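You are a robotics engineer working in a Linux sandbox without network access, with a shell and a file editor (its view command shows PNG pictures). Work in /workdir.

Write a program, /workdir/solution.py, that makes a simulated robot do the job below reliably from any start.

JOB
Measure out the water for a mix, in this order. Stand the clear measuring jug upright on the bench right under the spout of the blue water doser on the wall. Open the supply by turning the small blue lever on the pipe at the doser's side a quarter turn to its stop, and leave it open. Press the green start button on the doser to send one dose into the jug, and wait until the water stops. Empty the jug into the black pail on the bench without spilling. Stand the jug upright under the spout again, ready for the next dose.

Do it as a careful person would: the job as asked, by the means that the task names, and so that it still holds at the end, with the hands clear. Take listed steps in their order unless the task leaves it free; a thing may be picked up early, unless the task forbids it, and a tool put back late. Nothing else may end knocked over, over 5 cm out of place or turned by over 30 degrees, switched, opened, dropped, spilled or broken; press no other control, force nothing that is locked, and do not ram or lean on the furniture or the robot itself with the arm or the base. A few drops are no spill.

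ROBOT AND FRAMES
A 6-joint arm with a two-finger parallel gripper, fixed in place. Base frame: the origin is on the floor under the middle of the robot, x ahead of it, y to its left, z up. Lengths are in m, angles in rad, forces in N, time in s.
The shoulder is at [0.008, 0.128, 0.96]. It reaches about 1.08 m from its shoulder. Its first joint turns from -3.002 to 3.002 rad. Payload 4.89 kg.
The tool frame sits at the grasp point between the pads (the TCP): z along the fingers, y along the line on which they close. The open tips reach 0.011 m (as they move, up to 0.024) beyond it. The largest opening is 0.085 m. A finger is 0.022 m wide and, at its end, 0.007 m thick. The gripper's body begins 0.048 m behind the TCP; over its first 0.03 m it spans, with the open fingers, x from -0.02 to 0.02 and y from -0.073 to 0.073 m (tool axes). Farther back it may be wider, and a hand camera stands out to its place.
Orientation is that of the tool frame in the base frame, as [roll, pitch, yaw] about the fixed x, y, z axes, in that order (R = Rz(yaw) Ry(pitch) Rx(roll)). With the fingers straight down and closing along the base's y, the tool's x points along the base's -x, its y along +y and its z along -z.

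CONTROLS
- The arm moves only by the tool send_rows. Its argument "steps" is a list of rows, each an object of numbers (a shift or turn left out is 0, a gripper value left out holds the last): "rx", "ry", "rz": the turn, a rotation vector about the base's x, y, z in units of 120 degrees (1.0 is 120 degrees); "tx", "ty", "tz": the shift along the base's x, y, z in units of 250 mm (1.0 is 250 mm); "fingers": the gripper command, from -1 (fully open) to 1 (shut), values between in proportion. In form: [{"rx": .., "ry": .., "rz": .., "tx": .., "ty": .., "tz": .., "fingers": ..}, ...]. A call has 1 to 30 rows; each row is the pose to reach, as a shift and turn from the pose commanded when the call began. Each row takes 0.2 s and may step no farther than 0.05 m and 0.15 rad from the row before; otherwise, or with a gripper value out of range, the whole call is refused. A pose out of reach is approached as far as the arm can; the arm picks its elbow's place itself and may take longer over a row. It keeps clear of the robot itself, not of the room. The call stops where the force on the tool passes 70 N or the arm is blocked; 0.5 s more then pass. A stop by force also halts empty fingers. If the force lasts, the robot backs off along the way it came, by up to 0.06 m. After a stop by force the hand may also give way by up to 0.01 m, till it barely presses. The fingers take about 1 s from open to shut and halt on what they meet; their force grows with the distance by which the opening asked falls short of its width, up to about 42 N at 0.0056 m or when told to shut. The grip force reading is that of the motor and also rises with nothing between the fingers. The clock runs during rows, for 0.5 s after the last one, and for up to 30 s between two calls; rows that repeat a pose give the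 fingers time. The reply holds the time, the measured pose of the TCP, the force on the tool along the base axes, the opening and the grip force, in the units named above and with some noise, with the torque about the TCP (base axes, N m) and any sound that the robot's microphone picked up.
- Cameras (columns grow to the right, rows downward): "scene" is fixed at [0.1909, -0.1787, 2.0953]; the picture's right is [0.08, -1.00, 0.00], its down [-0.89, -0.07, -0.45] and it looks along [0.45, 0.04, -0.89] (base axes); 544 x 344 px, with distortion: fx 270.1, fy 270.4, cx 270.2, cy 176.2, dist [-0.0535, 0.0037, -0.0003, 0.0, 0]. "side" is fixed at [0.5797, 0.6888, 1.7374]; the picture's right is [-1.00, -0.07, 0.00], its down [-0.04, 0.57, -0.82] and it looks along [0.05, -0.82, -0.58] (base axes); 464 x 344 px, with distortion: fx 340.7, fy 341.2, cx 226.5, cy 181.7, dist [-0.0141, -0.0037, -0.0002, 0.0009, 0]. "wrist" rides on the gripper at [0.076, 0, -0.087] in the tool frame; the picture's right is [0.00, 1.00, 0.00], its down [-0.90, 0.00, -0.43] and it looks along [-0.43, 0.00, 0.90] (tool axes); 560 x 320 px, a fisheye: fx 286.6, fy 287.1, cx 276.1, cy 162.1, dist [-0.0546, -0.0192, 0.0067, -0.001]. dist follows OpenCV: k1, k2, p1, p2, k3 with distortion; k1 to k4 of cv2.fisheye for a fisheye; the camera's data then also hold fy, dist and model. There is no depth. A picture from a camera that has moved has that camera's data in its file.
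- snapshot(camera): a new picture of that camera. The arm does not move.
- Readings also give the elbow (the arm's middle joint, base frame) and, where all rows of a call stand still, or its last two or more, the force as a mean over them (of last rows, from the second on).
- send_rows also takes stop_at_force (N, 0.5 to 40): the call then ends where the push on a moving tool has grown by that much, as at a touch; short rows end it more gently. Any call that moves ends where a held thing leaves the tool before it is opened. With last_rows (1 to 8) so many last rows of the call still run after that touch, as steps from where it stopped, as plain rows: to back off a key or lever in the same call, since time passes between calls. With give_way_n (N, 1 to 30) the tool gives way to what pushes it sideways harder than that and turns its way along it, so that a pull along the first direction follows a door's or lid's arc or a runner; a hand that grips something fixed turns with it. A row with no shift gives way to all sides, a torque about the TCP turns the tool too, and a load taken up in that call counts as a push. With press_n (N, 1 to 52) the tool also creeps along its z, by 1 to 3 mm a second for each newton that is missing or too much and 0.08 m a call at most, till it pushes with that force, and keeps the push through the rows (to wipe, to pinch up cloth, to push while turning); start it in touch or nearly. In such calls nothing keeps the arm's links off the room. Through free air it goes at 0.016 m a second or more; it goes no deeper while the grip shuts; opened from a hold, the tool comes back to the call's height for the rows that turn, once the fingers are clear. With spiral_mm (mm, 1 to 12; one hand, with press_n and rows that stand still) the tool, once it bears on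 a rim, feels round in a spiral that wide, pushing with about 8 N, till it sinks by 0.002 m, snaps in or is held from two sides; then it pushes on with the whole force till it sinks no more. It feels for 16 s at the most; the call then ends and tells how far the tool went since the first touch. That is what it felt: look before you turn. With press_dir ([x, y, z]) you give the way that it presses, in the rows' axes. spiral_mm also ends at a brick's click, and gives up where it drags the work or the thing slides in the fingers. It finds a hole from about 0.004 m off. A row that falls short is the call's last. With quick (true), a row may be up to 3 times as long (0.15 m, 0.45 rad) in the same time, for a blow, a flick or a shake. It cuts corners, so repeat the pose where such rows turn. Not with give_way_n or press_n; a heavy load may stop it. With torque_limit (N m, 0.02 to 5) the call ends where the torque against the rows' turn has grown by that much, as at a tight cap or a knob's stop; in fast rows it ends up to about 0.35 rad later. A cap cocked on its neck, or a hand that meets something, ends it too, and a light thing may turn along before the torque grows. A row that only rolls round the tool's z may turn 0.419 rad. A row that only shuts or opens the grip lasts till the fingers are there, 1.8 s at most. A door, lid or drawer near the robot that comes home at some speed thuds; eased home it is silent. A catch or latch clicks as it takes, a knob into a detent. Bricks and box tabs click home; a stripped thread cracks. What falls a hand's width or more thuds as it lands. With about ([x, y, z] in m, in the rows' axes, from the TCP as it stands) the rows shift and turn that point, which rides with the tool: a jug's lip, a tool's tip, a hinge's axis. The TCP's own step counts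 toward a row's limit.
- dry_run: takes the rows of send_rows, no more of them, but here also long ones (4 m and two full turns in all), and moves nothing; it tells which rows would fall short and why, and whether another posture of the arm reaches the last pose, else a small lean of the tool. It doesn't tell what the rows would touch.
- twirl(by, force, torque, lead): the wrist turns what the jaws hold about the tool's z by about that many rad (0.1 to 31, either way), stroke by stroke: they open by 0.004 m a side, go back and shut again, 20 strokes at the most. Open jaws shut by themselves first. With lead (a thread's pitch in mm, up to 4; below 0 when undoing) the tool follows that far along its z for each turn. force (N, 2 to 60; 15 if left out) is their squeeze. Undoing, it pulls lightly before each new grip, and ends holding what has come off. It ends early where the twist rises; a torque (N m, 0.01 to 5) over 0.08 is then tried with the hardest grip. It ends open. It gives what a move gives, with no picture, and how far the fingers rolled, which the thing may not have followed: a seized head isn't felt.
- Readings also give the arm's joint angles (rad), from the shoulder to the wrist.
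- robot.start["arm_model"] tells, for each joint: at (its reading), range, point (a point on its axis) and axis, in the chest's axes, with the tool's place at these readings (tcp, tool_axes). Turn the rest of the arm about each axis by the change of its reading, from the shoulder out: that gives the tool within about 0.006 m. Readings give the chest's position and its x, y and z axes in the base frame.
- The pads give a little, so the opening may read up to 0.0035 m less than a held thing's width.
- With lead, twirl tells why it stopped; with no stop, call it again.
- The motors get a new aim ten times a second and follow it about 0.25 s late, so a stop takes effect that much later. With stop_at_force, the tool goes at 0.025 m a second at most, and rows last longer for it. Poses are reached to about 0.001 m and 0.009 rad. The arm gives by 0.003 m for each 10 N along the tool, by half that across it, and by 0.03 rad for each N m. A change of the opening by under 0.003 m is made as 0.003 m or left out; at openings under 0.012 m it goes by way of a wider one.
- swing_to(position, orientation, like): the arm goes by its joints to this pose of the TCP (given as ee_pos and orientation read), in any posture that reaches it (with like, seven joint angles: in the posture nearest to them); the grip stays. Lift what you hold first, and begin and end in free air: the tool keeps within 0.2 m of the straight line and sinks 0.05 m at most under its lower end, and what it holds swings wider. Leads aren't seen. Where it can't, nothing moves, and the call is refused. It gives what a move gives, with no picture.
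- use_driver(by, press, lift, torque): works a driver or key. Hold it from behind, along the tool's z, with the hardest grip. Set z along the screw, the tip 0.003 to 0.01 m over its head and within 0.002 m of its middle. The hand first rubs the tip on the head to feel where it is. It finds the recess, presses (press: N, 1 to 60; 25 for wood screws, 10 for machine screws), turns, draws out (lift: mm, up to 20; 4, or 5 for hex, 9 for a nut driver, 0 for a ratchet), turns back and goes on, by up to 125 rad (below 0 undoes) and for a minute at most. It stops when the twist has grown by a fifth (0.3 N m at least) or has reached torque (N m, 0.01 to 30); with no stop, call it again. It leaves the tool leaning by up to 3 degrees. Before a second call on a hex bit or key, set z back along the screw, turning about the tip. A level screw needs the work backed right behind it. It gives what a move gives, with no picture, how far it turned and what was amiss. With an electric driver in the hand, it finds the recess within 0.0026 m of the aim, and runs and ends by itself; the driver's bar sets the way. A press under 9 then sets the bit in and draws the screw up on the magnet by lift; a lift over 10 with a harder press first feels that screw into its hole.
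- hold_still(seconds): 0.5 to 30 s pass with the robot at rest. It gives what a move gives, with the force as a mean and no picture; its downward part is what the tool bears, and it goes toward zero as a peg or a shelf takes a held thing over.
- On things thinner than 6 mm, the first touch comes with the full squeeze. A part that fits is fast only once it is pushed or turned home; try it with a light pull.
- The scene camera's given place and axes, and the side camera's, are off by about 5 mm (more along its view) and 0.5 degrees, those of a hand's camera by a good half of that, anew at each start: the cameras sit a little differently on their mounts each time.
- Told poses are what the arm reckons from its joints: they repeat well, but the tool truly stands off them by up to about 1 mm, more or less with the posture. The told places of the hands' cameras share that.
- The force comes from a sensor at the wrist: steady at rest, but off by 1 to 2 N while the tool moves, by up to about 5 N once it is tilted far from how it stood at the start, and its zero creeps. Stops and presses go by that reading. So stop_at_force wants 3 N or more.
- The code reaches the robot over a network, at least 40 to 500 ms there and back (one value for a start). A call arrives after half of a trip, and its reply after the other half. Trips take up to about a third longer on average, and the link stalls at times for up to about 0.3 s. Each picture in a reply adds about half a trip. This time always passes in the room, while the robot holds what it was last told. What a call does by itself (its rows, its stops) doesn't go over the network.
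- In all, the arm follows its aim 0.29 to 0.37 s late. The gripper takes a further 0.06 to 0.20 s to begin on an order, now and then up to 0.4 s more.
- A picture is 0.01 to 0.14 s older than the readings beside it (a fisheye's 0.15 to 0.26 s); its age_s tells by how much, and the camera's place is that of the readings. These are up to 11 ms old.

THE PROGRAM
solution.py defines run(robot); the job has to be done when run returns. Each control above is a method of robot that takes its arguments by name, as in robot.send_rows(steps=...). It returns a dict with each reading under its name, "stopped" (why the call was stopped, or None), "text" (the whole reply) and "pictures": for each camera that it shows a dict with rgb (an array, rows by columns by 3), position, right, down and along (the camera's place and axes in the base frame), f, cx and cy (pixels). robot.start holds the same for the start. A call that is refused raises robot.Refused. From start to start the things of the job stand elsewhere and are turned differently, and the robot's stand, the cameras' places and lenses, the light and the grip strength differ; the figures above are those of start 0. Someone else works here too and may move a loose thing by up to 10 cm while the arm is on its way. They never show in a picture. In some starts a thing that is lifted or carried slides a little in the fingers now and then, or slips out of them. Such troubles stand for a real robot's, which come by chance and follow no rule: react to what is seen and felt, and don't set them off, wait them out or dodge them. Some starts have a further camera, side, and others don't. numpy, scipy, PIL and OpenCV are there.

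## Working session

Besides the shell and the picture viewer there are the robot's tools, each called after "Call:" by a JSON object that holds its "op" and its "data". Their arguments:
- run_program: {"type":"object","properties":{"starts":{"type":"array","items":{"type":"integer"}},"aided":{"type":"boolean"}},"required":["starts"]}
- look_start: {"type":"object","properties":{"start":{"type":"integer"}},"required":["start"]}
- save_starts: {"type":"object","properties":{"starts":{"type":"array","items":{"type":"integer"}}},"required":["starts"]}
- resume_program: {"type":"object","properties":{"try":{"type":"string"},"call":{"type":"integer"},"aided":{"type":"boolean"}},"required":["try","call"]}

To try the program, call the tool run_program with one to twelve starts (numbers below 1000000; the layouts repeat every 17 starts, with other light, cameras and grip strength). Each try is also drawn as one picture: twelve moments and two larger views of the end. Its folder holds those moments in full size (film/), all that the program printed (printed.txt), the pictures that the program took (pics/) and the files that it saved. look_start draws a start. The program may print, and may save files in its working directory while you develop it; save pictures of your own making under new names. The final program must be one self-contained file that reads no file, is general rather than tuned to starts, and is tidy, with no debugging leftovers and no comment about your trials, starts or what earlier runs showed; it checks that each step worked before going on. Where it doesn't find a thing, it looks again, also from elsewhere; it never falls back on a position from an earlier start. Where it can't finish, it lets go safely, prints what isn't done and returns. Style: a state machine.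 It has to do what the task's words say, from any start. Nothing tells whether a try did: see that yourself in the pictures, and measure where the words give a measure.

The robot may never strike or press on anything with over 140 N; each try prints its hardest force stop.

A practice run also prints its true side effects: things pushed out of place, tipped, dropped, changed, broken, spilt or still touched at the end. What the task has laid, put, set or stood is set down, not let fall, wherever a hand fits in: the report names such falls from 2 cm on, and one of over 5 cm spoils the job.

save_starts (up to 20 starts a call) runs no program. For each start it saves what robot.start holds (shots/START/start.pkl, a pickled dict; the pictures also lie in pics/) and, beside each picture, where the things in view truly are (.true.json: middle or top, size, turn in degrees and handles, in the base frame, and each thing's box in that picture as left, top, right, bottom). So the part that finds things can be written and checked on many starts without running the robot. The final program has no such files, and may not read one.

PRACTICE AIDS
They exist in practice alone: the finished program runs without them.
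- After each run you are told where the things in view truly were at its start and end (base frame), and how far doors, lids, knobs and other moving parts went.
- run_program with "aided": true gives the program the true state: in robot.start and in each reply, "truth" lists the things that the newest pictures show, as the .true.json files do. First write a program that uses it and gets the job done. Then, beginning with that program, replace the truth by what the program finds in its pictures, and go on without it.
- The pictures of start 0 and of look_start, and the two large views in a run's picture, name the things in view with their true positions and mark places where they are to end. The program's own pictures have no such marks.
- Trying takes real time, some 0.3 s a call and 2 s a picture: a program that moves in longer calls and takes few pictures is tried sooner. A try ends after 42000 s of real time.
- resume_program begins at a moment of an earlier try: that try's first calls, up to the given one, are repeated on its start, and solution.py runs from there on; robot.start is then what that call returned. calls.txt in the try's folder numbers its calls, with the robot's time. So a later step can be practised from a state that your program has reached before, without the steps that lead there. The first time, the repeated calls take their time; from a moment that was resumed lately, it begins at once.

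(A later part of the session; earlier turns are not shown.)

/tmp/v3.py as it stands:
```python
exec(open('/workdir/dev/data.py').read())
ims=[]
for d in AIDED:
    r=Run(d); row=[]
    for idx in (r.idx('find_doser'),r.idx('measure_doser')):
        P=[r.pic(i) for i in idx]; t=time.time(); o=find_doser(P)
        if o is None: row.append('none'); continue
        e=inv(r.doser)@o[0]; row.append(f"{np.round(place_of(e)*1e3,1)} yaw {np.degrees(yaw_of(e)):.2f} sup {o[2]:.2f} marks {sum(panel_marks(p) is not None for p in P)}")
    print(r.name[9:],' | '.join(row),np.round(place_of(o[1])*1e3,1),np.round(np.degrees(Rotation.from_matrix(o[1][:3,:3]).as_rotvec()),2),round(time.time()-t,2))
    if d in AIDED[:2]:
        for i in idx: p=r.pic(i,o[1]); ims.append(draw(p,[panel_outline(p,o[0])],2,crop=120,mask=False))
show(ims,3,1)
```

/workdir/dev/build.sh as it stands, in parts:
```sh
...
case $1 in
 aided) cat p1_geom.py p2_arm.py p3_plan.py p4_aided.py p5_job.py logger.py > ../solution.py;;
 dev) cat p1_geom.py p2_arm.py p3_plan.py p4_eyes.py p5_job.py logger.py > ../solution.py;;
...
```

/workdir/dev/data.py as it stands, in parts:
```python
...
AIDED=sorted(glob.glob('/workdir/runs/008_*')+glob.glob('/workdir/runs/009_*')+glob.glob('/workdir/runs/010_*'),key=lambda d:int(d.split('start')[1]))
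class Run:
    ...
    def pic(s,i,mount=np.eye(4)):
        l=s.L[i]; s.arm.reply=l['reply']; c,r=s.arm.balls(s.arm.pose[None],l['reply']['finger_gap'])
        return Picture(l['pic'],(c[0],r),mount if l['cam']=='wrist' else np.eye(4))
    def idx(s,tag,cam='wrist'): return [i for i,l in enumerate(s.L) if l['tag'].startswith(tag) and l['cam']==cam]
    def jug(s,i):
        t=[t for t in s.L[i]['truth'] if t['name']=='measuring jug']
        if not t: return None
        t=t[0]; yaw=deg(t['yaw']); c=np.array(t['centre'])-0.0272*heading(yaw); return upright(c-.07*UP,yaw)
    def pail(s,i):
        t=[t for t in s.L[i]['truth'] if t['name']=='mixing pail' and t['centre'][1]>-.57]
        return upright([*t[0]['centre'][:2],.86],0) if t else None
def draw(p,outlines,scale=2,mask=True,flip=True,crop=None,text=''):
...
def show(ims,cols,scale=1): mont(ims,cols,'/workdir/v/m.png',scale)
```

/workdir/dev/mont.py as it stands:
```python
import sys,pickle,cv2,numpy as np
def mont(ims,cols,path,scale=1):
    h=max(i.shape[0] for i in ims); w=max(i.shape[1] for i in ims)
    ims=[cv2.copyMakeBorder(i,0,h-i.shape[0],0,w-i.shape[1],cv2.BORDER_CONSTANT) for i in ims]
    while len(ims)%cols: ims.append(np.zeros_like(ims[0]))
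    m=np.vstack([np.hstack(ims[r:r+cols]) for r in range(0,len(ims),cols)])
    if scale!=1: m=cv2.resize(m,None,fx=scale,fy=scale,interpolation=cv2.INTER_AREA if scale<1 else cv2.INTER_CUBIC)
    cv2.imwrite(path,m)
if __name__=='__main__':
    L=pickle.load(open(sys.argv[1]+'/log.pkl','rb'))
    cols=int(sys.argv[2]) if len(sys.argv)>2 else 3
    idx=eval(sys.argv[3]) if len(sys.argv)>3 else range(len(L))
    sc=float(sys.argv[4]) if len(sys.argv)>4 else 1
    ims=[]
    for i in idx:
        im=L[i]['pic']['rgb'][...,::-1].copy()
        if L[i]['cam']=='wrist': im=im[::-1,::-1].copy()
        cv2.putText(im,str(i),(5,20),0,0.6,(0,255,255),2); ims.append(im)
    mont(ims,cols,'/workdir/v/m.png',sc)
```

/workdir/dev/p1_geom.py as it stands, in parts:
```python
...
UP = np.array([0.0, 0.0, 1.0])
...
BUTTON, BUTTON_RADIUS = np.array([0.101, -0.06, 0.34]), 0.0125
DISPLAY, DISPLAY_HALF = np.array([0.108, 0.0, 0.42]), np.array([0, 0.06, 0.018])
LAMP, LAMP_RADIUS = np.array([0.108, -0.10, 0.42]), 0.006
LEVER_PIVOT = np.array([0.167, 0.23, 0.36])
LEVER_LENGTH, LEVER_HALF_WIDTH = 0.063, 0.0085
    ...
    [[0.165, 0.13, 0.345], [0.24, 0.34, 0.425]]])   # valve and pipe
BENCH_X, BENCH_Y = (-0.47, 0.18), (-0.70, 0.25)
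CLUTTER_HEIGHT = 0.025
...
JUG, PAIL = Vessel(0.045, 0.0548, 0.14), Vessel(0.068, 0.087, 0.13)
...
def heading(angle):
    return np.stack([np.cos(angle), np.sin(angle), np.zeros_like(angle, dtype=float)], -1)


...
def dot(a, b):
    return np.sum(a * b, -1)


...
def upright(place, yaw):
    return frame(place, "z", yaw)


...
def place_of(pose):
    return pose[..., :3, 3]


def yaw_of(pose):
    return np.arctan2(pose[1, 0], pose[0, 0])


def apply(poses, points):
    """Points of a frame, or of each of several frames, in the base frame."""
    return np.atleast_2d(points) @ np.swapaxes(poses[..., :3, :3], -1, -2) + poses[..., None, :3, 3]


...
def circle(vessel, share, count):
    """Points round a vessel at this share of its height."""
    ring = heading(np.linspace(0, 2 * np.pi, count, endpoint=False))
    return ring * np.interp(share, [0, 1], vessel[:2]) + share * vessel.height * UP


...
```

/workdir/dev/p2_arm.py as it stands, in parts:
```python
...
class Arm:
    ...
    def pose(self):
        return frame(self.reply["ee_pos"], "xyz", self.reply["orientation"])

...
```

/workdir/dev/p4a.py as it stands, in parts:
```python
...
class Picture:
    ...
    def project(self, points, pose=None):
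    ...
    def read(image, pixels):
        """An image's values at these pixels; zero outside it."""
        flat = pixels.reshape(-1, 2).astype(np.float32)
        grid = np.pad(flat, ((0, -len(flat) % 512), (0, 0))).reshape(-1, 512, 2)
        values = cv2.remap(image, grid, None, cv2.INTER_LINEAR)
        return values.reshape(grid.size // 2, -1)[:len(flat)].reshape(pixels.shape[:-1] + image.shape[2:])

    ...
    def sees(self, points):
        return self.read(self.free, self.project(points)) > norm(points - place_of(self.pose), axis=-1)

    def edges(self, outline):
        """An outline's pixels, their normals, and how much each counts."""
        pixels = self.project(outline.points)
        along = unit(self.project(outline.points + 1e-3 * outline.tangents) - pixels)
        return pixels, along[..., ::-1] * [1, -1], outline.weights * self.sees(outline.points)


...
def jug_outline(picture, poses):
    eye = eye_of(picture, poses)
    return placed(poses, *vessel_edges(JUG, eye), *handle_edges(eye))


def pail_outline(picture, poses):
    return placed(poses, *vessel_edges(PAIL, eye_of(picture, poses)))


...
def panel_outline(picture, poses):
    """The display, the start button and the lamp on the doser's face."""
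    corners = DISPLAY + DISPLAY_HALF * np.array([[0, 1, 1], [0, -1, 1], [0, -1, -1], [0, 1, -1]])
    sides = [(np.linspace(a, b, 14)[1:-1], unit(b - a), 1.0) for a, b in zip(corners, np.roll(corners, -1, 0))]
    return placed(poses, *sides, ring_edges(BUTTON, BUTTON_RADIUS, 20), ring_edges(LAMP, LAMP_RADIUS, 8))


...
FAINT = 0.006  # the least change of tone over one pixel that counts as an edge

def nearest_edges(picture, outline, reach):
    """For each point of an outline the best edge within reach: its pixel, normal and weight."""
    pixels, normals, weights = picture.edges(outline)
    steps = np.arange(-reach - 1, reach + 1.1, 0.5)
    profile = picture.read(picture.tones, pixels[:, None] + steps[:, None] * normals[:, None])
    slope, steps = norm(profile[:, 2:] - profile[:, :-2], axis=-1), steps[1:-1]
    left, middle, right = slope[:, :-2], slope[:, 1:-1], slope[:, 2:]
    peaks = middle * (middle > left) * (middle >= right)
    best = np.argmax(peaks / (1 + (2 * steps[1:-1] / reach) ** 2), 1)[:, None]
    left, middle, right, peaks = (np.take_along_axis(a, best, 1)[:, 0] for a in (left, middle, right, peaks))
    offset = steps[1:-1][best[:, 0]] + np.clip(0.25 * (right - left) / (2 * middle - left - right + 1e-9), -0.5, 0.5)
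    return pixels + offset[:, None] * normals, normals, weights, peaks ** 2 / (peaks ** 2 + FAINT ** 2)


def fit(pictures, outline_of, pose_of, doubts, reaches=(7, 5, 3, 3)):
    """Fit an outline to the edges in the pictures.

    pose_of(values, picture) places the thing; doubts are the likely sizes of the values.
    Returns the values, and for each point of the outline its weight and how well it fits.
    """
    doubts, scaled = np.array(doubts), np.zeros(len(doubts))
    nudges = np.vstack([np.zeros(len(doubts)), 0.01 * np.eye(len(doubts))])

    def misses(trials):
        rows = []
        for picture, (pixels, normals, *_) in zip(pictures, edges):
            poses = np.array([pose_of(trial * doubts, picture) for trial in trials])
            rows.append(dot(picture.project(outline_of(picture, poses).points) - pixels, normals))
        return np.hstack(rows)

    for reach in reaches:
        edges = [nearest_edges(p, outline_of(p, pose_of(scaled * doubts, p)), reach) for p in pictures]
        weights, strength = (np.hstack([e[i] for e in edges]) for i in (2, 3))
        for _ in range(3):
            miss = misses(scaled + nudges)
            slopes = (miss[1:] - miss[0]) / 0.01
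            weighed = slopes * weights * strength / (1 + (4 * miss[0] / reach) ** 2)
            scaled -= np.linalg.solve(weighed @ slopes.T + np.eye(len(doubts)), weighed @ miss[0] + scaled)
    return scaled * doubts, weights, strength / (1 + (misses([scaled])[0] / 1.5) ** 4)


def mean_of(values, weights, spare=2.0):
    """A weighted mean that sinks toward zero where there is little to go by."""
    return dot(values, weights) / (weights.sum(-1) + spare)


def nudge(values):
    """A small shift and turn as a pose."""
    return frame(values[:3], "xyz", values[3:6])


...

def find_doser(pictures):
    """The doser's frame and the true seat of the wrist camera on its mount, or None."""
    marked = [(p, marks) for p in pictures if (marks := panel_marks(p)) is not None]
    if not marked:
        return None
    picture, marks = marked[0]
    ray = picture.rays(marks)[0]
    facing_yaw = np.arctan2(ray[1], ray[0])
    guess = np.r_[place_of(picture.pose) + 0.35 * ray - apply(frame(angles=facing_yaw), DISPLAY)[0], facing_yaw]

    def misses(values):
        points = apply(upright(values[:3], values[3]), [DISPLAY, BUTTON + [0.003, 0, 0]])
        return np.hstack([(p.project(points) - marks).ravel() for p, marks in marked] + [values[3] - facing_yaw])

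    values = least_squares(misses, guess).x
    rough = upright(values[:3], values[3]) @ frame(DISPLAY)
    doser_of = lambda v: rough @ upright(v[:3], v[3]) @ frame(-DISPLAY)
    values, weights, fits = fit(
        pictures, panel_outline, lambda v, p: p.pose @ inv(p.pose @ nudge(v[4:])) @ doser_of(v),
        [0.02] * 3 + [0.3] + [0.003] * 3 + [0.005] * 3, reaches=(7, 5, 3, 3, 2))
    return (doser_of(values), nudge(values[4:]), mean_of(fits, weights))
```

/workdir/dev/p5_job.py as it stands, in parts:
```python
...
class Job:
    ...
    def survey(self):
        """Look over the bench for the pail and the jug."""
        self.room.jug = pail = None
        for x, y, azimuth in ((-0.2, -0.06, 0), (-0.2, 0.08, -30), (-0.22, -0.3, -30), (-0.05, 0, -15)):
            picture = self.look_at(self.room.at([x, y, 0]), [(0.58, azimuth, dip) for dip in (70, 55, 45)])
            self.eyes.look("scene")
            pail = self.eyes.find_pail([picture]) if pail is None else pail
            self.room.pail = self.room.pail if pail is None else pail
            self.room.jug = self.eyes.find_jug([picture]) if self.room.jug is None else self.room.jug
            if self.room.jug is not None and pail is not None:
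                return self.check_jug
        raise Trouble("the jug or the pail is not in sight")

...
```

View /workdir/v/m.png

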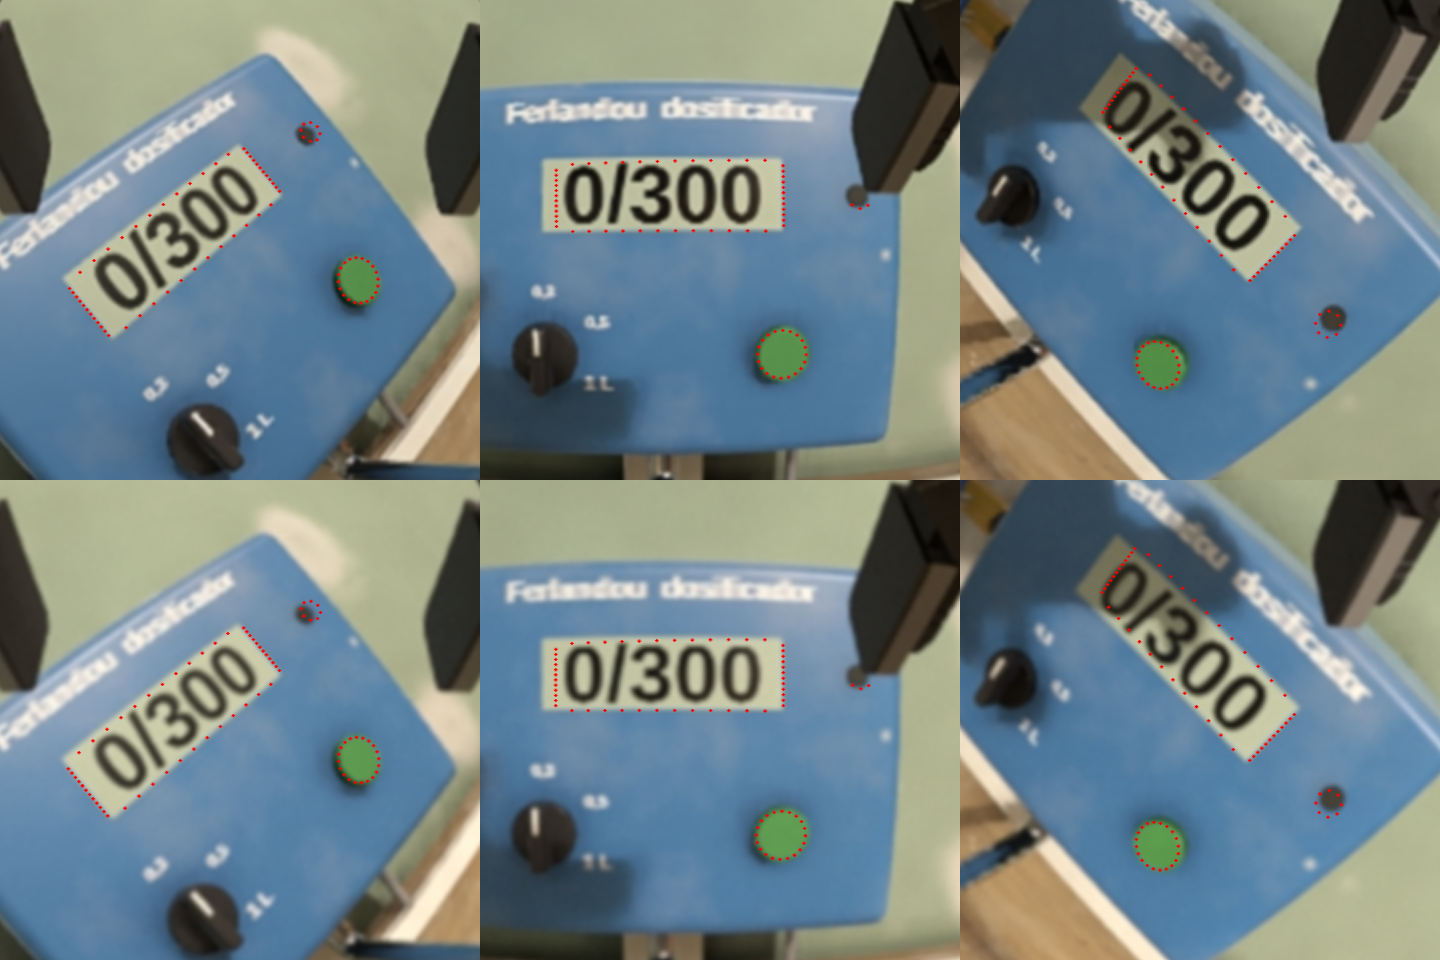

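```bash
cd /workdir/dev && python3 - <<'EOF'
s=open('p4a.py').read()
s=s.replace("def nearest_edges(picture, outline, reach):","def nearest_edges(picture, outline, reach, tones):")
s=s.replace("norm(profile[:, 2:] - profile[:, :-2], axis=-1), steps[1:-1]","norm((profile[:, 2:] - profile[:, :-2]) * tones, axis=-1), steps[1:-1]")
s=s.replace("doubts, reaches=(7, 5, 3, 3)):","doubts, reaches=(7, 5, 3, 3), tones=(1, 1, 1)):").replace("p)), reach) for p in pictures]","p)), reach, tones) for p in pictures]")
s=s.replace("reaches=(7, 5, 3, 3, 2))","reaches=(14, 10, 6, 4, 3), tones=(0, 1, 0))")
open('p4a.py','w').write(s)
EOF
cat > /tmp/cal1.py <<'EOF'
exec(open('/workdir/dev/data.py').read())
# joint calibration of the panel's dimensions: truth poses, one mount per run
R=[]
for d in AIDED:
    r=Run(d); idx=r.idx('measure_doser')+r.idx('dose')[:1]; R.append((r.doser,[r.pic(i) for i in idx]))
def setm(m):
    global DISPLAY,DISPLAY_HALF,BUTTON,BUTTON_RADIUS,LAMP,LAMP_RADIUS
    DISPLAY=m[0:3]; DISPLAY_HALF=np.r_[0,m[3:5]]; BUTTON=m[5:8]; BUTTON_RADIUS=m[8]; LAMP=m[9:12]; LAMP_RADIUS=m[12]
m0=np.r_[DISPLAY,DISPLAY_HALF[1:],BUTTON,BUTTON_RADIUS,LAMP,LAMP_RADIUS]; m=m0.copy(); mounts=np.zeros((len(R),6)); D=np.array([.003]*3+[.005]*3)
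for reach in (7,5,3,3):
    setm(m); E=[[nearest_edges(p,panel_outline(p,p.pose@inv(p.pose@nudge(mm))@T),reach,(0,1,0)) for p in P] for (T,P),mm in zip(R,mounts)]
    def res(x):
        setm(x[:13]); out=[]
        for (T,P),mm,e in zip(R,x[13:].reshape(-1,6),E):
            for p,(px,n,w,st) in zip(P,e): out.append(w*st*dot(p.project(panel_outline(p,T).points,p.pose@nudge(mm))-px,n))
            out.append(mm/D)
        return np.hstack(out)
    o=least_squares(res,np.r_[m,mounts.ravel()],loss='soft_l1',f_scale=.5,x_scale=.003,max_nfev=6); m=o.x[:13]; mounts=o.x[13:].reshape(-1,6)
    print(m,np.sqrt(np.mean(o.fun**2)))
print(mounts.mean(0),mounts.std(0))
EOF
python3 /tmp/cal1.py
```

```text
[ 0.1099 -0.0003  0.4201  0.0607  0.0183  0.1033 -0.0604  0.3402  0.0136  0.1084 -0.1005  0.4199  0.0041] 0.962031755516073
[ 0.1107 -0.0006  0.4193  0.0608  0.0186  0.105  -0.0609  0.3392  0.0141  0.11   -0.1009  0.4194  0.0045] 0.6294297843371441
[ 0.1112 -0.0007  0.419   0.0608  0.0186  0.1055 -0.061   0.3389  0.0141  0.1105 -0.101   0.4191  0.0046] 0.6336218637071545
[ 0.1111 -0.0007  0.4191  0.0608  0.0186  0.1054 -0.061   0.3389  0.0141  0.1105 -0.101   0.4191  0.0046] 0.6339800804763187
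[-0.0005 -0.0002  0.001   0.0004  0.0031  0.    ] [0.0038 0.002  0.0037 0.0042 0.0127 0.003 ]
```

```bash
cd /workdir/dev && cat >> /tmp/cal1.py <<'EOF'
for (T,P),mm,e,d in zip(R,mounts,E,AIDED):
    row=[]
    for p,(px,n,w,st) in zip(P,e):
        x=dot(p.project(panel_outline(p,T).points,p.pose@nudge(mm))-px,n)[w>0]; row.append(np.median(np.abs(x)))
    print(d[-8:],np.round(mm[:3]*1e3,1),np.round(np.degrees(mm[3:]),2),np.round(row,2))
EOF
python3 /tmp/cal1.py | tail -17
```

```text
9_start0 [2.3 1.7 2.5] [-0.    0.08 -0.13] [0.92 0.32 1.06 0.33]
9_start1 [ 1.9 -0.4  2.3] [-0.31 -0.71  0.04] [0.56 0.29 0.62 0.18]
8_start2 [1.1 0.6 7.2] [0.15 0.19 0.12] [0.92 0.17 0.73 0.24]
8_start3 [ 2.6 -1.  -3.7] [-0.01 -0.42 -0.19] [0.53 0.22 0.46 0.19]
8_start4 [ 0.4 -0.7  0.4] [-0.06 -0.1  -0.01] [0.23 0.16 0.32 0.19]
9_start5 [ 1.5 -5.7 -4.4] [ 0.01  0.33 -0.24] [0.27 0.23 0.6  0.16]
9_start6 [-11.9   0.6  -2.6] [ 0.01  2.23 -0.22] [0.45 0.42 0.62 0.25]
9_start7 [-2.1 -0.8 -4.2] [-0.11 -0.05  0.41] [0.98 0.14 1.18 0.23]
9_start8 [ 1.6 -2.3 -0.9] [ 0.12 -0.38  0.29] [0.22 0.2  0.25 0.23]
9_start9 [2.3 2.5 9.2] [ 0.23 -0.54  0.02] [0.61 0.2  0.36 0.36]
_start10 [ 2.  -1.1 -1. ] [-0.58 -0.35  0.14] [0.49 0.16 0.96 0.48]
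_start11 [-0.3  1.9  2.1] [ 0.33  0.31 -0.03] [0.5  0.12 1.15 0.21]
_start12 [-6.4 -1.9  4.1] [ 0.05  1.47 -0.03] [0.49 0.24 0.63 0.18]
_start13 [-4.2  2.3  1.2] [ 0.54  0.45 -0.2 ] [0.35 0.24 0.51 0.38]
_start14 [ 2.4 -1.8  2.9] [ 0.17 -0.4   0.04] [0.76 0.11 1.04 0.34]
_start15 [-1.9  0.8  2.5] [-0.15  0.16  0.14] [0.32 0.29 0.51 0.24]
_start16 [ 0.2  1.3 -0.3] [-0.01  0.68 -0.09] [0.26 0.16 0.38 0.19]
```

```bash
cd /workdir/dev && cat > /tmp/v5.py <<'EOF'
exec(open('/workdir/dev/data.py').read())
for d in AIDED[:12]:
    r=Run(d); a,b=r.idx('await_dose')[:2]; pa,pb=r.pic(a),r.pic(b)
    sh=cv2.phaseCorrelate(pa.tones[110:290,180:380,0].astype(float),pb.tones[110:290,180:380,0].astype(float),cv2.createHanningWindow((200,180),cv2.CV_64F))[0]
    X=apply(r.doser,DISPLAY); told=(pb.project(X)-pa.project(X))[0]
    rel=[]
    for i in r.idx('measure_doser'):
        p=r.pic(i); rel.append(inv(r.arm.pose)@p.pose)
    print(d[-8:],np.round(sh,2),np.round(told,2),r.L[a]['pic'].get('age_s'),[np.round(place_of(m)*1e3,1) for m in rel],[round(np.degrees(Rotation.from_matrix((inv(rel[1])@m)[:3,:3]).magnitude()),2) for m in rel])
EOF
python3 /tmp/v5.py | sed 's/array//g; s/np.float64//g'
```

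```text
9_start0 [-0.03 -0.75] [ 0.11 -0.21] 0.186 [([ 75.3,  -0.7, -85.8]), ([ 76.3,  -1.5, -85.9]), ([ 77.1,  -1.4, -86.4])] [(0.16), (0.0), (0.11)]
9_start1 [ 0.   -0.07] [-0.11  0.08] 0.171 [([ 76.6,   1.4, -86. ]), ([ 75.7,   1. , -85.5]), ([ 75.1,  -0.1, -85.8])] [(0.09), (0.0), (0.06)]
8_start2 [ 0.01 -0.1 ] [0.08 0.11] 0.181 [([ 75.7,  -0.8, -87.3]), ([ 76.3,  -1. , -87. ]), ([ 77.3,  -0.3, -87. ])] [(0.09), (0.0), (0.06)]
8_start3 [0.12 0.13] [0.12 0.21] 0.222 [([ 76.7,   0.4, -85.5]), ([ 75.7,   0.4, -85.7]), ([ 75.4,  -0.3, -85.8])] [(0.17), (0.0), (0.07)]
8_start4 [0.08 0.11] [ 0.01 -0.03] 0.246 [([ 76.8,   1.4, -86. ]), ([ 75.8,   0.8, -86.2]), ([ 75.3,   0.4, -86.2])] [(0.22), (0.0), (0.1)]
9_start5 [0.13 0.17] [0.12 0.11] 0.235 [([ 76.7,   0.8, -85.6]), ([ 75.5,   0.7, -85.6]), ([ 75. ,  -0.3, -86.1])] [(0.18), (0.0), (0.22)]
9_start6 [-0.1  -0.25] [ 0.05 -0.21] 0.219 [([ 77.1,   0.2, -87.6]), ([ 77. ,   0.4, -87.8]), ([ 76.4,   0.8, -87.8])] [(0.14), (0.0), (0.08)]
9_start7 [ 0.04 -0.01] [ 0.01 -0.08] 0.191 [([ 77. ,   0.8, -86.3]), ([ 76.2,   1. , -86.5]), ([ 75.3,   0.7, -87.1])] [(0.14), (0.0), (0.04)]
9_start8 [0.   0.01] [ 0.03 -0.01] 0.188 [([ 75.5,  -0.6, -86.3]), ([ 76.2,  -1.3, -86.7]), ([ 76.7,  -0.5, -86.7])] [(0.12), (0.0), (0.13)]
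9_start9 [-0.02 -0.05] [0.1  0.05] 0.198 [([ 77.3,   0.2, -88. ]), ([ 76.9,   0.8, -87.8]), ([ 76.3,   1.3, -87.7])] [(0.12), (0.0), (0.05)]
_start10 [-0.02  0.26] [ 0.23 -0.09] 0.205 [([ 76.7,   0.5, -85.4]), ([ 75.6,   0.4, -85.8]), ([ 75.2,   0.1, -85.9])] [(0.14), (0.0), (0.13)]
_start11 [ 0.07 -0.01] [0.11 0.07] 0.202 [([ 75.8,  -1.2, -87.3]), ([ 76.5,  -1.4, -87.6]), ([ 77.5,   0.2, -87.3])] [(0.12), (0.0), (0.12)]
```

```bash
cd /workdir/dev && python3 - <<'EOF'
s=open('p1_geom.py').read()
a=s.index("BUTTON, BUTTON_RADIUS"); b=s.index("LEVER_PIVOT =")
s=s[:a]+'''BUTTON, BUTTON_RADIUS, BUTTON_HEIGHT = np.array([0.104, -0.06, 0.34]), 0.014, 0.003
DISPLAY, DISPLAY_HALF = np.array([0.11, 0.0, 0.42]), np.array([0, 0.0606, 0.0185])
LAMP, LAMP_RADIUS = np.array([0.109, -0.10, 0.42]), 0.0046
'''+s[b:]
open('p1_geom.py','w').write(s)
s=open('p4a.py').read()
s=s.replace("[0.003] * 3 + [0.005] * 3","[0.0007] * 3 + [0.001] * 3").replace("[DISPLAY, BUTTON + [0.003, 0, 0]]","[DISPLAY, BUTTON]")
open('p4a.py','w').write(s)
EOF
sed -i "s/for idx in (r.idx('find_doser'),r.idx('measure_doser'))/for idx in (r.idx('find_doser'),r.idx('measure_doser')+r.idx('find_doser'))/" /tmp/v3.py; python3 /tmp/v3.py
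```

```text
0 [-10.   -7.1   0.2] yaw 1.77 sup 0.96 marks 1 | [ 0.1 -2.3 -0.4] yaw -0.23 sup 0.96 marks 4 [0.6 2.2 1.6] [0.01 0.06 0.03] 0.1
1 [-10.6  -2.7  -0.1] yaw 3.03 sup 0.95 marks 1 | [0.  1.5 0.8] yaw -0.11 sup 0.97 marks 4 [-0.   2.4  1.4] [-0.04 -0.01  0.01] 0.1
2 [-14.7  -8.1   0.2] yaw 2.07 sup 0.96 marks 1 | [-4.6 -1.4  2.6] yaw 0.08 sup 0.94 marks 4 [0.9 2.1 1.3] [-0.11  0.14  0.03] 0.11
3 none | [ 3.4 -2.  -1.4] yaw 0.00 sup 0.97 marks 3 [-0.7 -1.2 -0.9] [-0.    0.02 -0.05] 0.1
4 [-2.8 -1.3 -0.4] yaw 0.38 sup 0.96 marks 1 | [0.1 0.1 0.1] yaw -0.05 sup 0.98 marks 4 [0.2 0.3 0.1] [-0.04  0.06 -0.01] 0.09
5 [-0.7 -5.4  4.4] yaw 0.83 sup 0.95 marks 1 | [ 1.5  0.2 -1.2] yaw -0.10 sup 0.96 marks 4 [ 3.  -4.9 -1.8] [ 0.13  0.15 -0.06] 0.1
6 [-3.2 -4.5 -1.8] yaw 2.23 sup 0.95 marks 1 | [ 0.3 -1.  -2.9] yaw 0.06 sup 0.97 marks 4 [-0.6 -0.7 -0.3] [ 0.01  0.01 -0.03] 0.09
7 none | [ 2.9  0.2 -1.9] yaw 0.54 sup 0.97 marks 3 [-0.7 -0.8 -0.6] [0.05 0.02 0.05] 0.1
8 [-7.4 -5.9  3.6] yaw 4.03 sup 0.95 marks 1 | [ 0.2 -1.7  0.1] yaw 0.68 sup 0.97 marks 4 [ 0.1 -1.6 -0.6] [ 0.08 -0.03  0.07] 0.1
9 [-17.2  -4.8  -0.5] yaw 1.88 sup 0.95 marks 1 | [-4.2 -0.1  3.8] yaw -0.03 sup 0.92 marks 4 [-0.1  4.1  2.2] [-0.16  0.1  -0.01] 0.11
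10 [-9.5 -8.7 -2.6] yaw 3.49 sup 0.95 marks 1 | [ 2.4 -0.4 -0.5] yaw 0.24 sup 0.95 marks 4 [0.7 2.  0.8] [-0.1   0.11  0.01] 0.1
11 [-11.1 -10.5  -0.5] yaw 4.96 sup 0.95 marks 1 | [-1.6 -2.5 -0.6] yaw 0.30 sup 0.97 marks 4 [0.2 0.6 0.3] [-0.03 -0.01  0.03] 0.1
12 [-9.2 -5.6  0.7] yaw 2.34 sup 0.95 marks 1 | [-4.5  1.1  1. ] yaw -0.04 sup 0.97 marks 4 [ 2.1 -0.7  0. ] [-0.06  0.07 -0.02] 0.1
13 [-8.5 -2.1  2.6] yaw 2.10 sup 0.95 marks 1 | [-1.6  0.2 -0.4] yaw -0.17 sup 0.95 marks 4 [-1.4  0.3  0. ] [ 0.08  0.   -0.01] 0.1
14 [-9.3 -3.9  2.8] yaw 2.42 sup 0.95 marks 1 | [-2.4 -1.7  1.9] yaw 0.09 sup 0.97 marks 4 [-0.3 -0.1  0. ] [ 0.   -0.02  0.01] 0.1
15 [-12.2  -4.2  -0.7] yaw 3.03 sup 0.94 marks 1 | [-1.   0.6  0.2] yaw 0.22 sup 0.97 marks 4 [0.3 2.2 1.4] [-0.06  0.06  0.03] 0.1
16 [-5.5 -5.9 -1.6] yaw 0.69 sup 0.95 marks 1 | [ 1.1 -0.7 -1.6] yaw 0.09 sup 0.96 marks 4 [3.  0.6 1.1] [-0.04  0.18 -0.01] 0.1
```

```bash
cd /workdir/dev && cat > /tmp/v6.py <<'EOF'
exec(open('/workdir/dev/data.py').read())
src=open('/workdir/dev/p4a.py').read(); src=src[src.index('def find_doser'):]
R=[]
for d in AIDED:
    r=Run(d); R.append((r.doser,[r.pic(i) for i in r.idx('measure_doser')+r.idx('find_doser')]))
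for prior in ("[0.0007]*3+[0.001]*3","[0.0007,0.0007,0.002]+[0.001]*3","[0.001,0.001,0.004]+[0.001]*3","[0.002,0.002,0.004]+[0.003]*3","[0.0003,0.0003,0.002]+[0.0005]*3"):
    exec(src.replace("[0.0007] * 3 + [0.001] * 3",prior)); E=[]
    for T,P in R:
        o=find_doser(P); e=inv(T)@o[0]; E.append(np.r_[place_of(e)*1e3,np.degrees(yaw_of(e)),(apply(e,LEVER_PIVOT)[0]-LEVER_PIVOT)*1e3])
    E=np.array(E); print(prior,np.round(E.mean(0),1),np.round(E.std(0),1),np.round(np.abs(E).max(0),1))
EOF
python3 /tmp/v6.py
```

```text
[0.0007]*3+[0.001]*3 [-0.5 -0.6 -0.   0.1 -0.8 -0.3 -0. ] [2.4 1.2 1.6 0.2 2.3 1.2 1.6] [4.6 2.5 3.8 0.7 4.9 3.  3.8]
[0.0007,0.0007,0.002]+[0.001]*3 [ 0.2 -0.7 -0.5  0.1 -0.2 -0.5 -0.5] [2.2 1.2 1.4 0.2 2.3 1.3 1.4] [4.5 3.2 2.8 0.6 4.4 3.7 2.8]
[0.001,0.001,0.004]+[0.001]*3 [ 0.4 -0.8 -0.6  0.1  0.  -0.5 -0.6] [2.4 1.3 1.5 0.2 2.4 1.4 1.5] [4.8 3.7 3.1 0.6 4.8 4.  3.1]
[0.002,0.002,0.004]+[0.003]*3 [ 0.2 -0.7 -0.4  0.1 -0.1 -0.5 -0.4] [2.1 1.2 1.6 0.2 2.  1.4 1.6] [4.8 3.4 4.  0.5 4.4 3.6 4. ]
[0.0003,0.0003,0.002]+[0.0005]*3 [ 0.5 -1.2 -0.7  0.1 -0.1 -0.8 -0.7] [3.  1.3 1.8 0.3 3.4 1.4 1.8] [6.  3.5 3.5 0.7 7.3 3.9 3.5]
```

```bash
cd /workdir/dev && python3 - <<'EOF'
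s=open('p4a.py').read()
s+='''

def match(picture, outline, width):
    """How well each of several outlines lies along edges, from 0 to 1."""
    pixels, normals, weights = picture.edges(outline)
    across, along = (norm(picture.read(picture.tones, pixels + width * way)
                          - picture.read(picture.tones, pixels - width * way), axis=-1)
                     for way in (normals, normals[..., ::-1] * [1, -1]))
    return mean_of(across ** 2 / (across ** 2 + 4 * along ** 2 + (5 * FAINT) ** 2), weights, 0.15 * weights.shape[-1])


def standing(places, yaws=0.0):
    """Upright poses at these places."""
    places, ahead = np.broadcast_arrays(places, heading(np.asarray(yaws)))
    poses = np.tile(np.eye(4), places.shape[:-1] + (1, 1))
    poses[..., :3, 0], poses[..., :3, 1], poses[..., :3, 3] = ahead, np.cross(UP, ahead), places
    return poses


def bench_places(doser, step):
    x, y = np.meshgrid(np.arange(*BENCH_X, step), np.arange(*BENCH_Y, step))
    return apply(doser, np.stack([x.ravel(), y.ravel(), 0 * x.ravel()], -1))


def vessel_places(picture, doser, vessel, outline_of, looks_right):
    """The likeliest places of a vessel on the bench. looks_right judges tones against the bench's."""
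    places = bench_places(doser, 0.012)
    bench = picture.read(picture.tones, picture.project(places[picture.sees(places)]))
    if len(bench) < 50:
        return []
    inner = np.vstack([circle(vessel, share, 5) * [0.75, 0.75, 1] for share in (0.1, 0.55, 1.0)])

    def colour(places):
        points = places[:, None] + inner
        tones = picture.read(picture.tones, picture.project(points)) - np.median(bench, 0)
        return mean_of(looks_right(*np.moveaxis(tones, -1, 0)), picture.sees(points))

    places = places[colour(places) > 0.55]
    offsets = np.array(list(product((-0.0045, -0.0015, 0.0015, 0.0045), repeat=2))) @ np.eye(2, 3)
    places = (places[:, None] + offsets).reshape(-1, 3)
    if not len(places):
        return []
    scores = 0.3 * colour(places) + np.hstack([match(picture, outline_of(picture, standing(some)), 2.5)
                                               for some in np.array_split(places, len(places) // 2000 + 1)])
    best = []
    while len(best) < 3 and scores.max() > 0.4:
        best.append(places[np.argmax(scores)])
        scores[norm(places - best[-1], axis=1) < 0.03] = 0
    return best


def fit_standing(pictures, outline_of, pose, reaches=(7, 5, 3, 3)):
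    """The pose of a thing that stands about here, and the weight and fit of each outline point."""
    pose_of = lambda v, picture=None: pose @ upright(v[:3], v[3])
    values, weights, fits = fit(pictures, outline_of, pose_of, [0.01, 0.01, 0.0005, 0.1], reaches)
    return pose_of(values * [1, 1, 0, 1]), weights, fits


def pale(light, warm, green):
    return (light > -0.13) & (warm < -0.035) & (warm > -0.17) & (abs(green) < 0.04)


def black(light, warm, green):
    return (light < -0.17) & (warm < -0.04) & (warm > -0.16)


def search_jug(picture, doser):
    found = []
    for place in vessel_places(picture, doser, JUG, body_outline, pale):
        pose, weights, fits = fit_standing([picture], body_outline, standing(place))
        found.append((mean_of(fits, weights, 8), pose))
    return sorted(found, key=lambda f: -f[0])


def search_pail(picture, doser):
    found = []
    for place in vessel_places(picture, doser, PAIL, pail_outline, black):
        pose, weights, fits = fit_standing([picture], pail_outline, standing(place))
        found.append((mean_of(fits, weights, 8), pose))
    return sorted(found, key=lambda f: -f[0])
'''
open('p4a.py','w').write(s)
s=open('p1_geom.py').read().replace("BENCH_X, BENCH_Y = (-0.47, 0.18), (-0.70, 0.25)","BENCH_X, BENCH_Y = (-0.47, 0.18), (-0.70, 0.26)")
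open('p1_geom.py','w').write(s)
EOF
cat > /tmp/v7.py <<'EOF'
exec(open('/workdir/dev/data.py').read())
def rep(found,T):
    if T is None: return '?'
    if not found: return 'none'
    e=[norm(place_of(p)[:2]-place_of(T)[:2]) for s,p in found]; wrong=[s for (s,p),x in zip(found,e) if x>.035]
    return (f"{found[0][0]:.2f}/{e[0]*1e3:.0f}"+(f"(w{max(wrong):.2f})" if wrong else '')).replace('0.','.')
for d in AIDED:
    r=Run(d); o=find_doser([r.pic(i) for i in r.idx('measure_doser')+r.idx('find_doser')]); D,M=o[:2]; row=[]; t=time.time()
    for i in r.idx('survey')[:1]+r.idx('survey','scene')[:1]+r.idx('check_jug'):
        row.append(rep(search_jug(r.pic(i,M),D),r.jug(i)))
    row.append('|| pail')
    for i in r.idx('survey')[:1]+r.idx('survey','scene')[:1]+r.idx('pour','scene')+r.idx('pour')[:2]+r.idx('finish'):
        row.append(rep(search_pail(r.pic(i,M),D),r.pail(i)))
    print(r.name[9:],' '.join(row),round(time.time()-t))
EOF
python3 /tmp/v7.py
```

```text
0 .75/1(w.34) .80/14(w.48) .73/1(w.27) .74/1(w.28) .73/1(w.30) .74/1(w.29) .70/2(w.28) || pail .61/4(w.41) .70/15 .75/14 .58/14 .63/16 none .56/14 none .33/255(w.33) .71/3 1
1 .73/3(w.32) .76/2(w.43) .72/3(w.27) .58/2(w.27) .66/3(w.31) .65/3(w.32) .67/3(w.30) .67/2(w.31) || pail .66/3(w.37) .70/5 .73/5 .55/9(w.36) .69/6 none none none .42/228(w.42) .68/1(w.40) 2
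2 .73/2(w.33) .74/11(w.46) .67/1(w.28) .57/1(w.33) .62/1(w.38) .65/1(w.39) .68/0(w.35) || pail .64/5 .79/8 .80/8(w.36) .72/6(w.45) .71/6(w.49) none .72/7(w.41) none .35/242(w.35) .60/2 1
3 .78/2(w.40) .79/6(w.45) .74/0(w.33) .71/1(w.32) .74/1(w.36) .75/1(w.35) .76/1(w.33) .74/0(w.38) || pail .63/3 .77/6 .79/6 .69/7 .69/7(w.34) none .38/26 none none .69/1 2
4 .76/4(w.34) .73/7(w.50) .78/2 .74/2(w.34) .77/2(w.31) .76/2(w.32) .74/2(w.32) || pail .75/2 .81/8 .81/8 .73/7(w.39) .71/7(w.39) none none none .49/250(w.49) .72/0 1
5 .73/4(w.36) .52/171(w.52) .78/2(w.37) .75/3(w.35) .76/2(w.30) .77/2(w.28) .76/2(w.28) || pail .73/6(w.40) .78/10 .79/9 .66/12 .68/12 none .51/22 none .50/251(w.50) .76/2 1
6 .73/3(w.33) .78/2(w.62) .74/2(w.24) .75/2(w.31) .75/2(w.34) .77/2(w.35) .75/2(w.34) || pail .69/2 .77/3 .78/3 .72/2(w.49) .67/1(w.48) none none none none .64/4(w.23) 1
7 .76/1(w.31) .79/9(w.51) .76/2(w.26) .66/2(w.39) .69/2(w.29) .70/2(w.30) .73/2(w.30) .72/3(w.34) || pail .68/4 .75/10 .75/9 .70/9 .71/9(w.52) none .53/317(w.53) none none .66/3(w.33) 1
8 .76/1(w.32) .75/1(w.50) .79/1(w.29) .70/2(w.42) .73/1(w.43) .75/1(w.31) .76/0(w.31) || pail .60/7 .66/4 .75/3 .43/509(w.43) .45/509(w.45) .46/509(w.46) .43/508(w.43) none none .68/0 1
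9 .75/1(w.39) .77/12(w.52) .71/2(w.31) .65/1(w.33) .63/1(w.29) .64/1(w.39) .70/1(w.32) || pail .68/3 .78/13 .77/12 .72/13(w.42) .69/16(w.37) none none none .41/98(w.41) .61/2 1
10 .64/4(w.36) .77/16(w.55) .75/2 .69/1(w.31) .70/1(w.33) .74/1(w.31) .71/1(w.30) || pail .70/2 .78/16(w.49) .78/15(w.44) .73/15(w.47) .71/14(w.48) none .51/334(w.51) none none .71/1(w.32) 1
11 .70/3(w.27) .73/9(w.54) .73/2(w.28) .70/2(w.36) .67/2(w.35) .72/2(w.35) .68/2(w.39) || pail .73/3 .79/14 .79/14 .72/14 .72/14(w.44) none .70/14 none none .64/3(w.24) 1
12 .77/4(w.35) .78/10(w.45) .59/2(w.23) .63/2(w.32) .62/2(w.30) .46/2(w.29) .50/2(w.35) || pail .68/4 .66/11(w.53) .70/11(w.47) none .60/10 none none none none .53/4(w.27) 1
13 .71/2(w.32) .60/272(w.60) .70/1(w.27) .72/1 .72/2(w.28) .72/2(w.42) .75/3(w.41) .72/2(w.28) || pail .74/5(w.40) .77/16 .78/16 .67/17(w.43) .65/19 none .34/15 none .36/163(w.36) .66/3 1
14 .75/2(w.31) .77/13(w.65) .72/3 .68/1(w.29) .67/1(w.31) .71/1(w.29) .66/1(w.27) || pail .69/3 .80/8 .79/9 none none none none none .36/230(w.36) none 1
15 .64/2(w.30) .76/4(w.62) .65/2(w.29) .61/3(w.34) .65/3(w.38) .68/3(w.32) .56/3(w.40) .66/3(w.39) || pail .69/3(w.42) .82/2 .81/1 .73/0 .70/0 none none none .50/252(w.50) .60/2(w.37) 1
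16 .58/2(w.39) .76/7(w.54) .73/1 .73/1(w.36) .72/2(w.36) .73/2(w.31) .69/1(w.35) || pail .70/3(w.40) .80/6(w.40) .80/6 .73/6(w.46) .69/7(w.43) none .70/7(w.49) none .40/100(w.40) .64/2(w.30) 1
```

```bash
cd /workdir/dev && cat > /tmp/v8.py <<'EOF'
exec(open('/workdir/dev/data.py').read())
ims=[]
for k,tag,cam,n in ((14,'finish','wrist',0),(14,'pour','scene',1),(14,'pour','wrist',1),(8,'pour','scene',1),(8,'pour','wrist',1),(12,'pour','scene',1),(12,'check_jug','wrist',3),(12,'check_jug','wrist',0),(6,'survey','scene',0)):
    r=Run(AIDED[k]); o=find_doser([r.pic(i) for i in r.idx('measure_doser')+r.idx('find_doser')]); D,M=o[:2]
    i=r.idx(tag,cam)[n]; p=r.pic(i,M); 
    im=draw(p,[pail_outline(p,r.pail(i)),jug_outline(p,r.jug(i))] if tag!='check_jug' else [jug_outline(p,r.jug(i))],2,crop=110,text=f'{k} {tag}'); ims.append(im)
show(ims,3,.9)
EOF
python3 /tmp/v8.py
```

```text
(no output)
```

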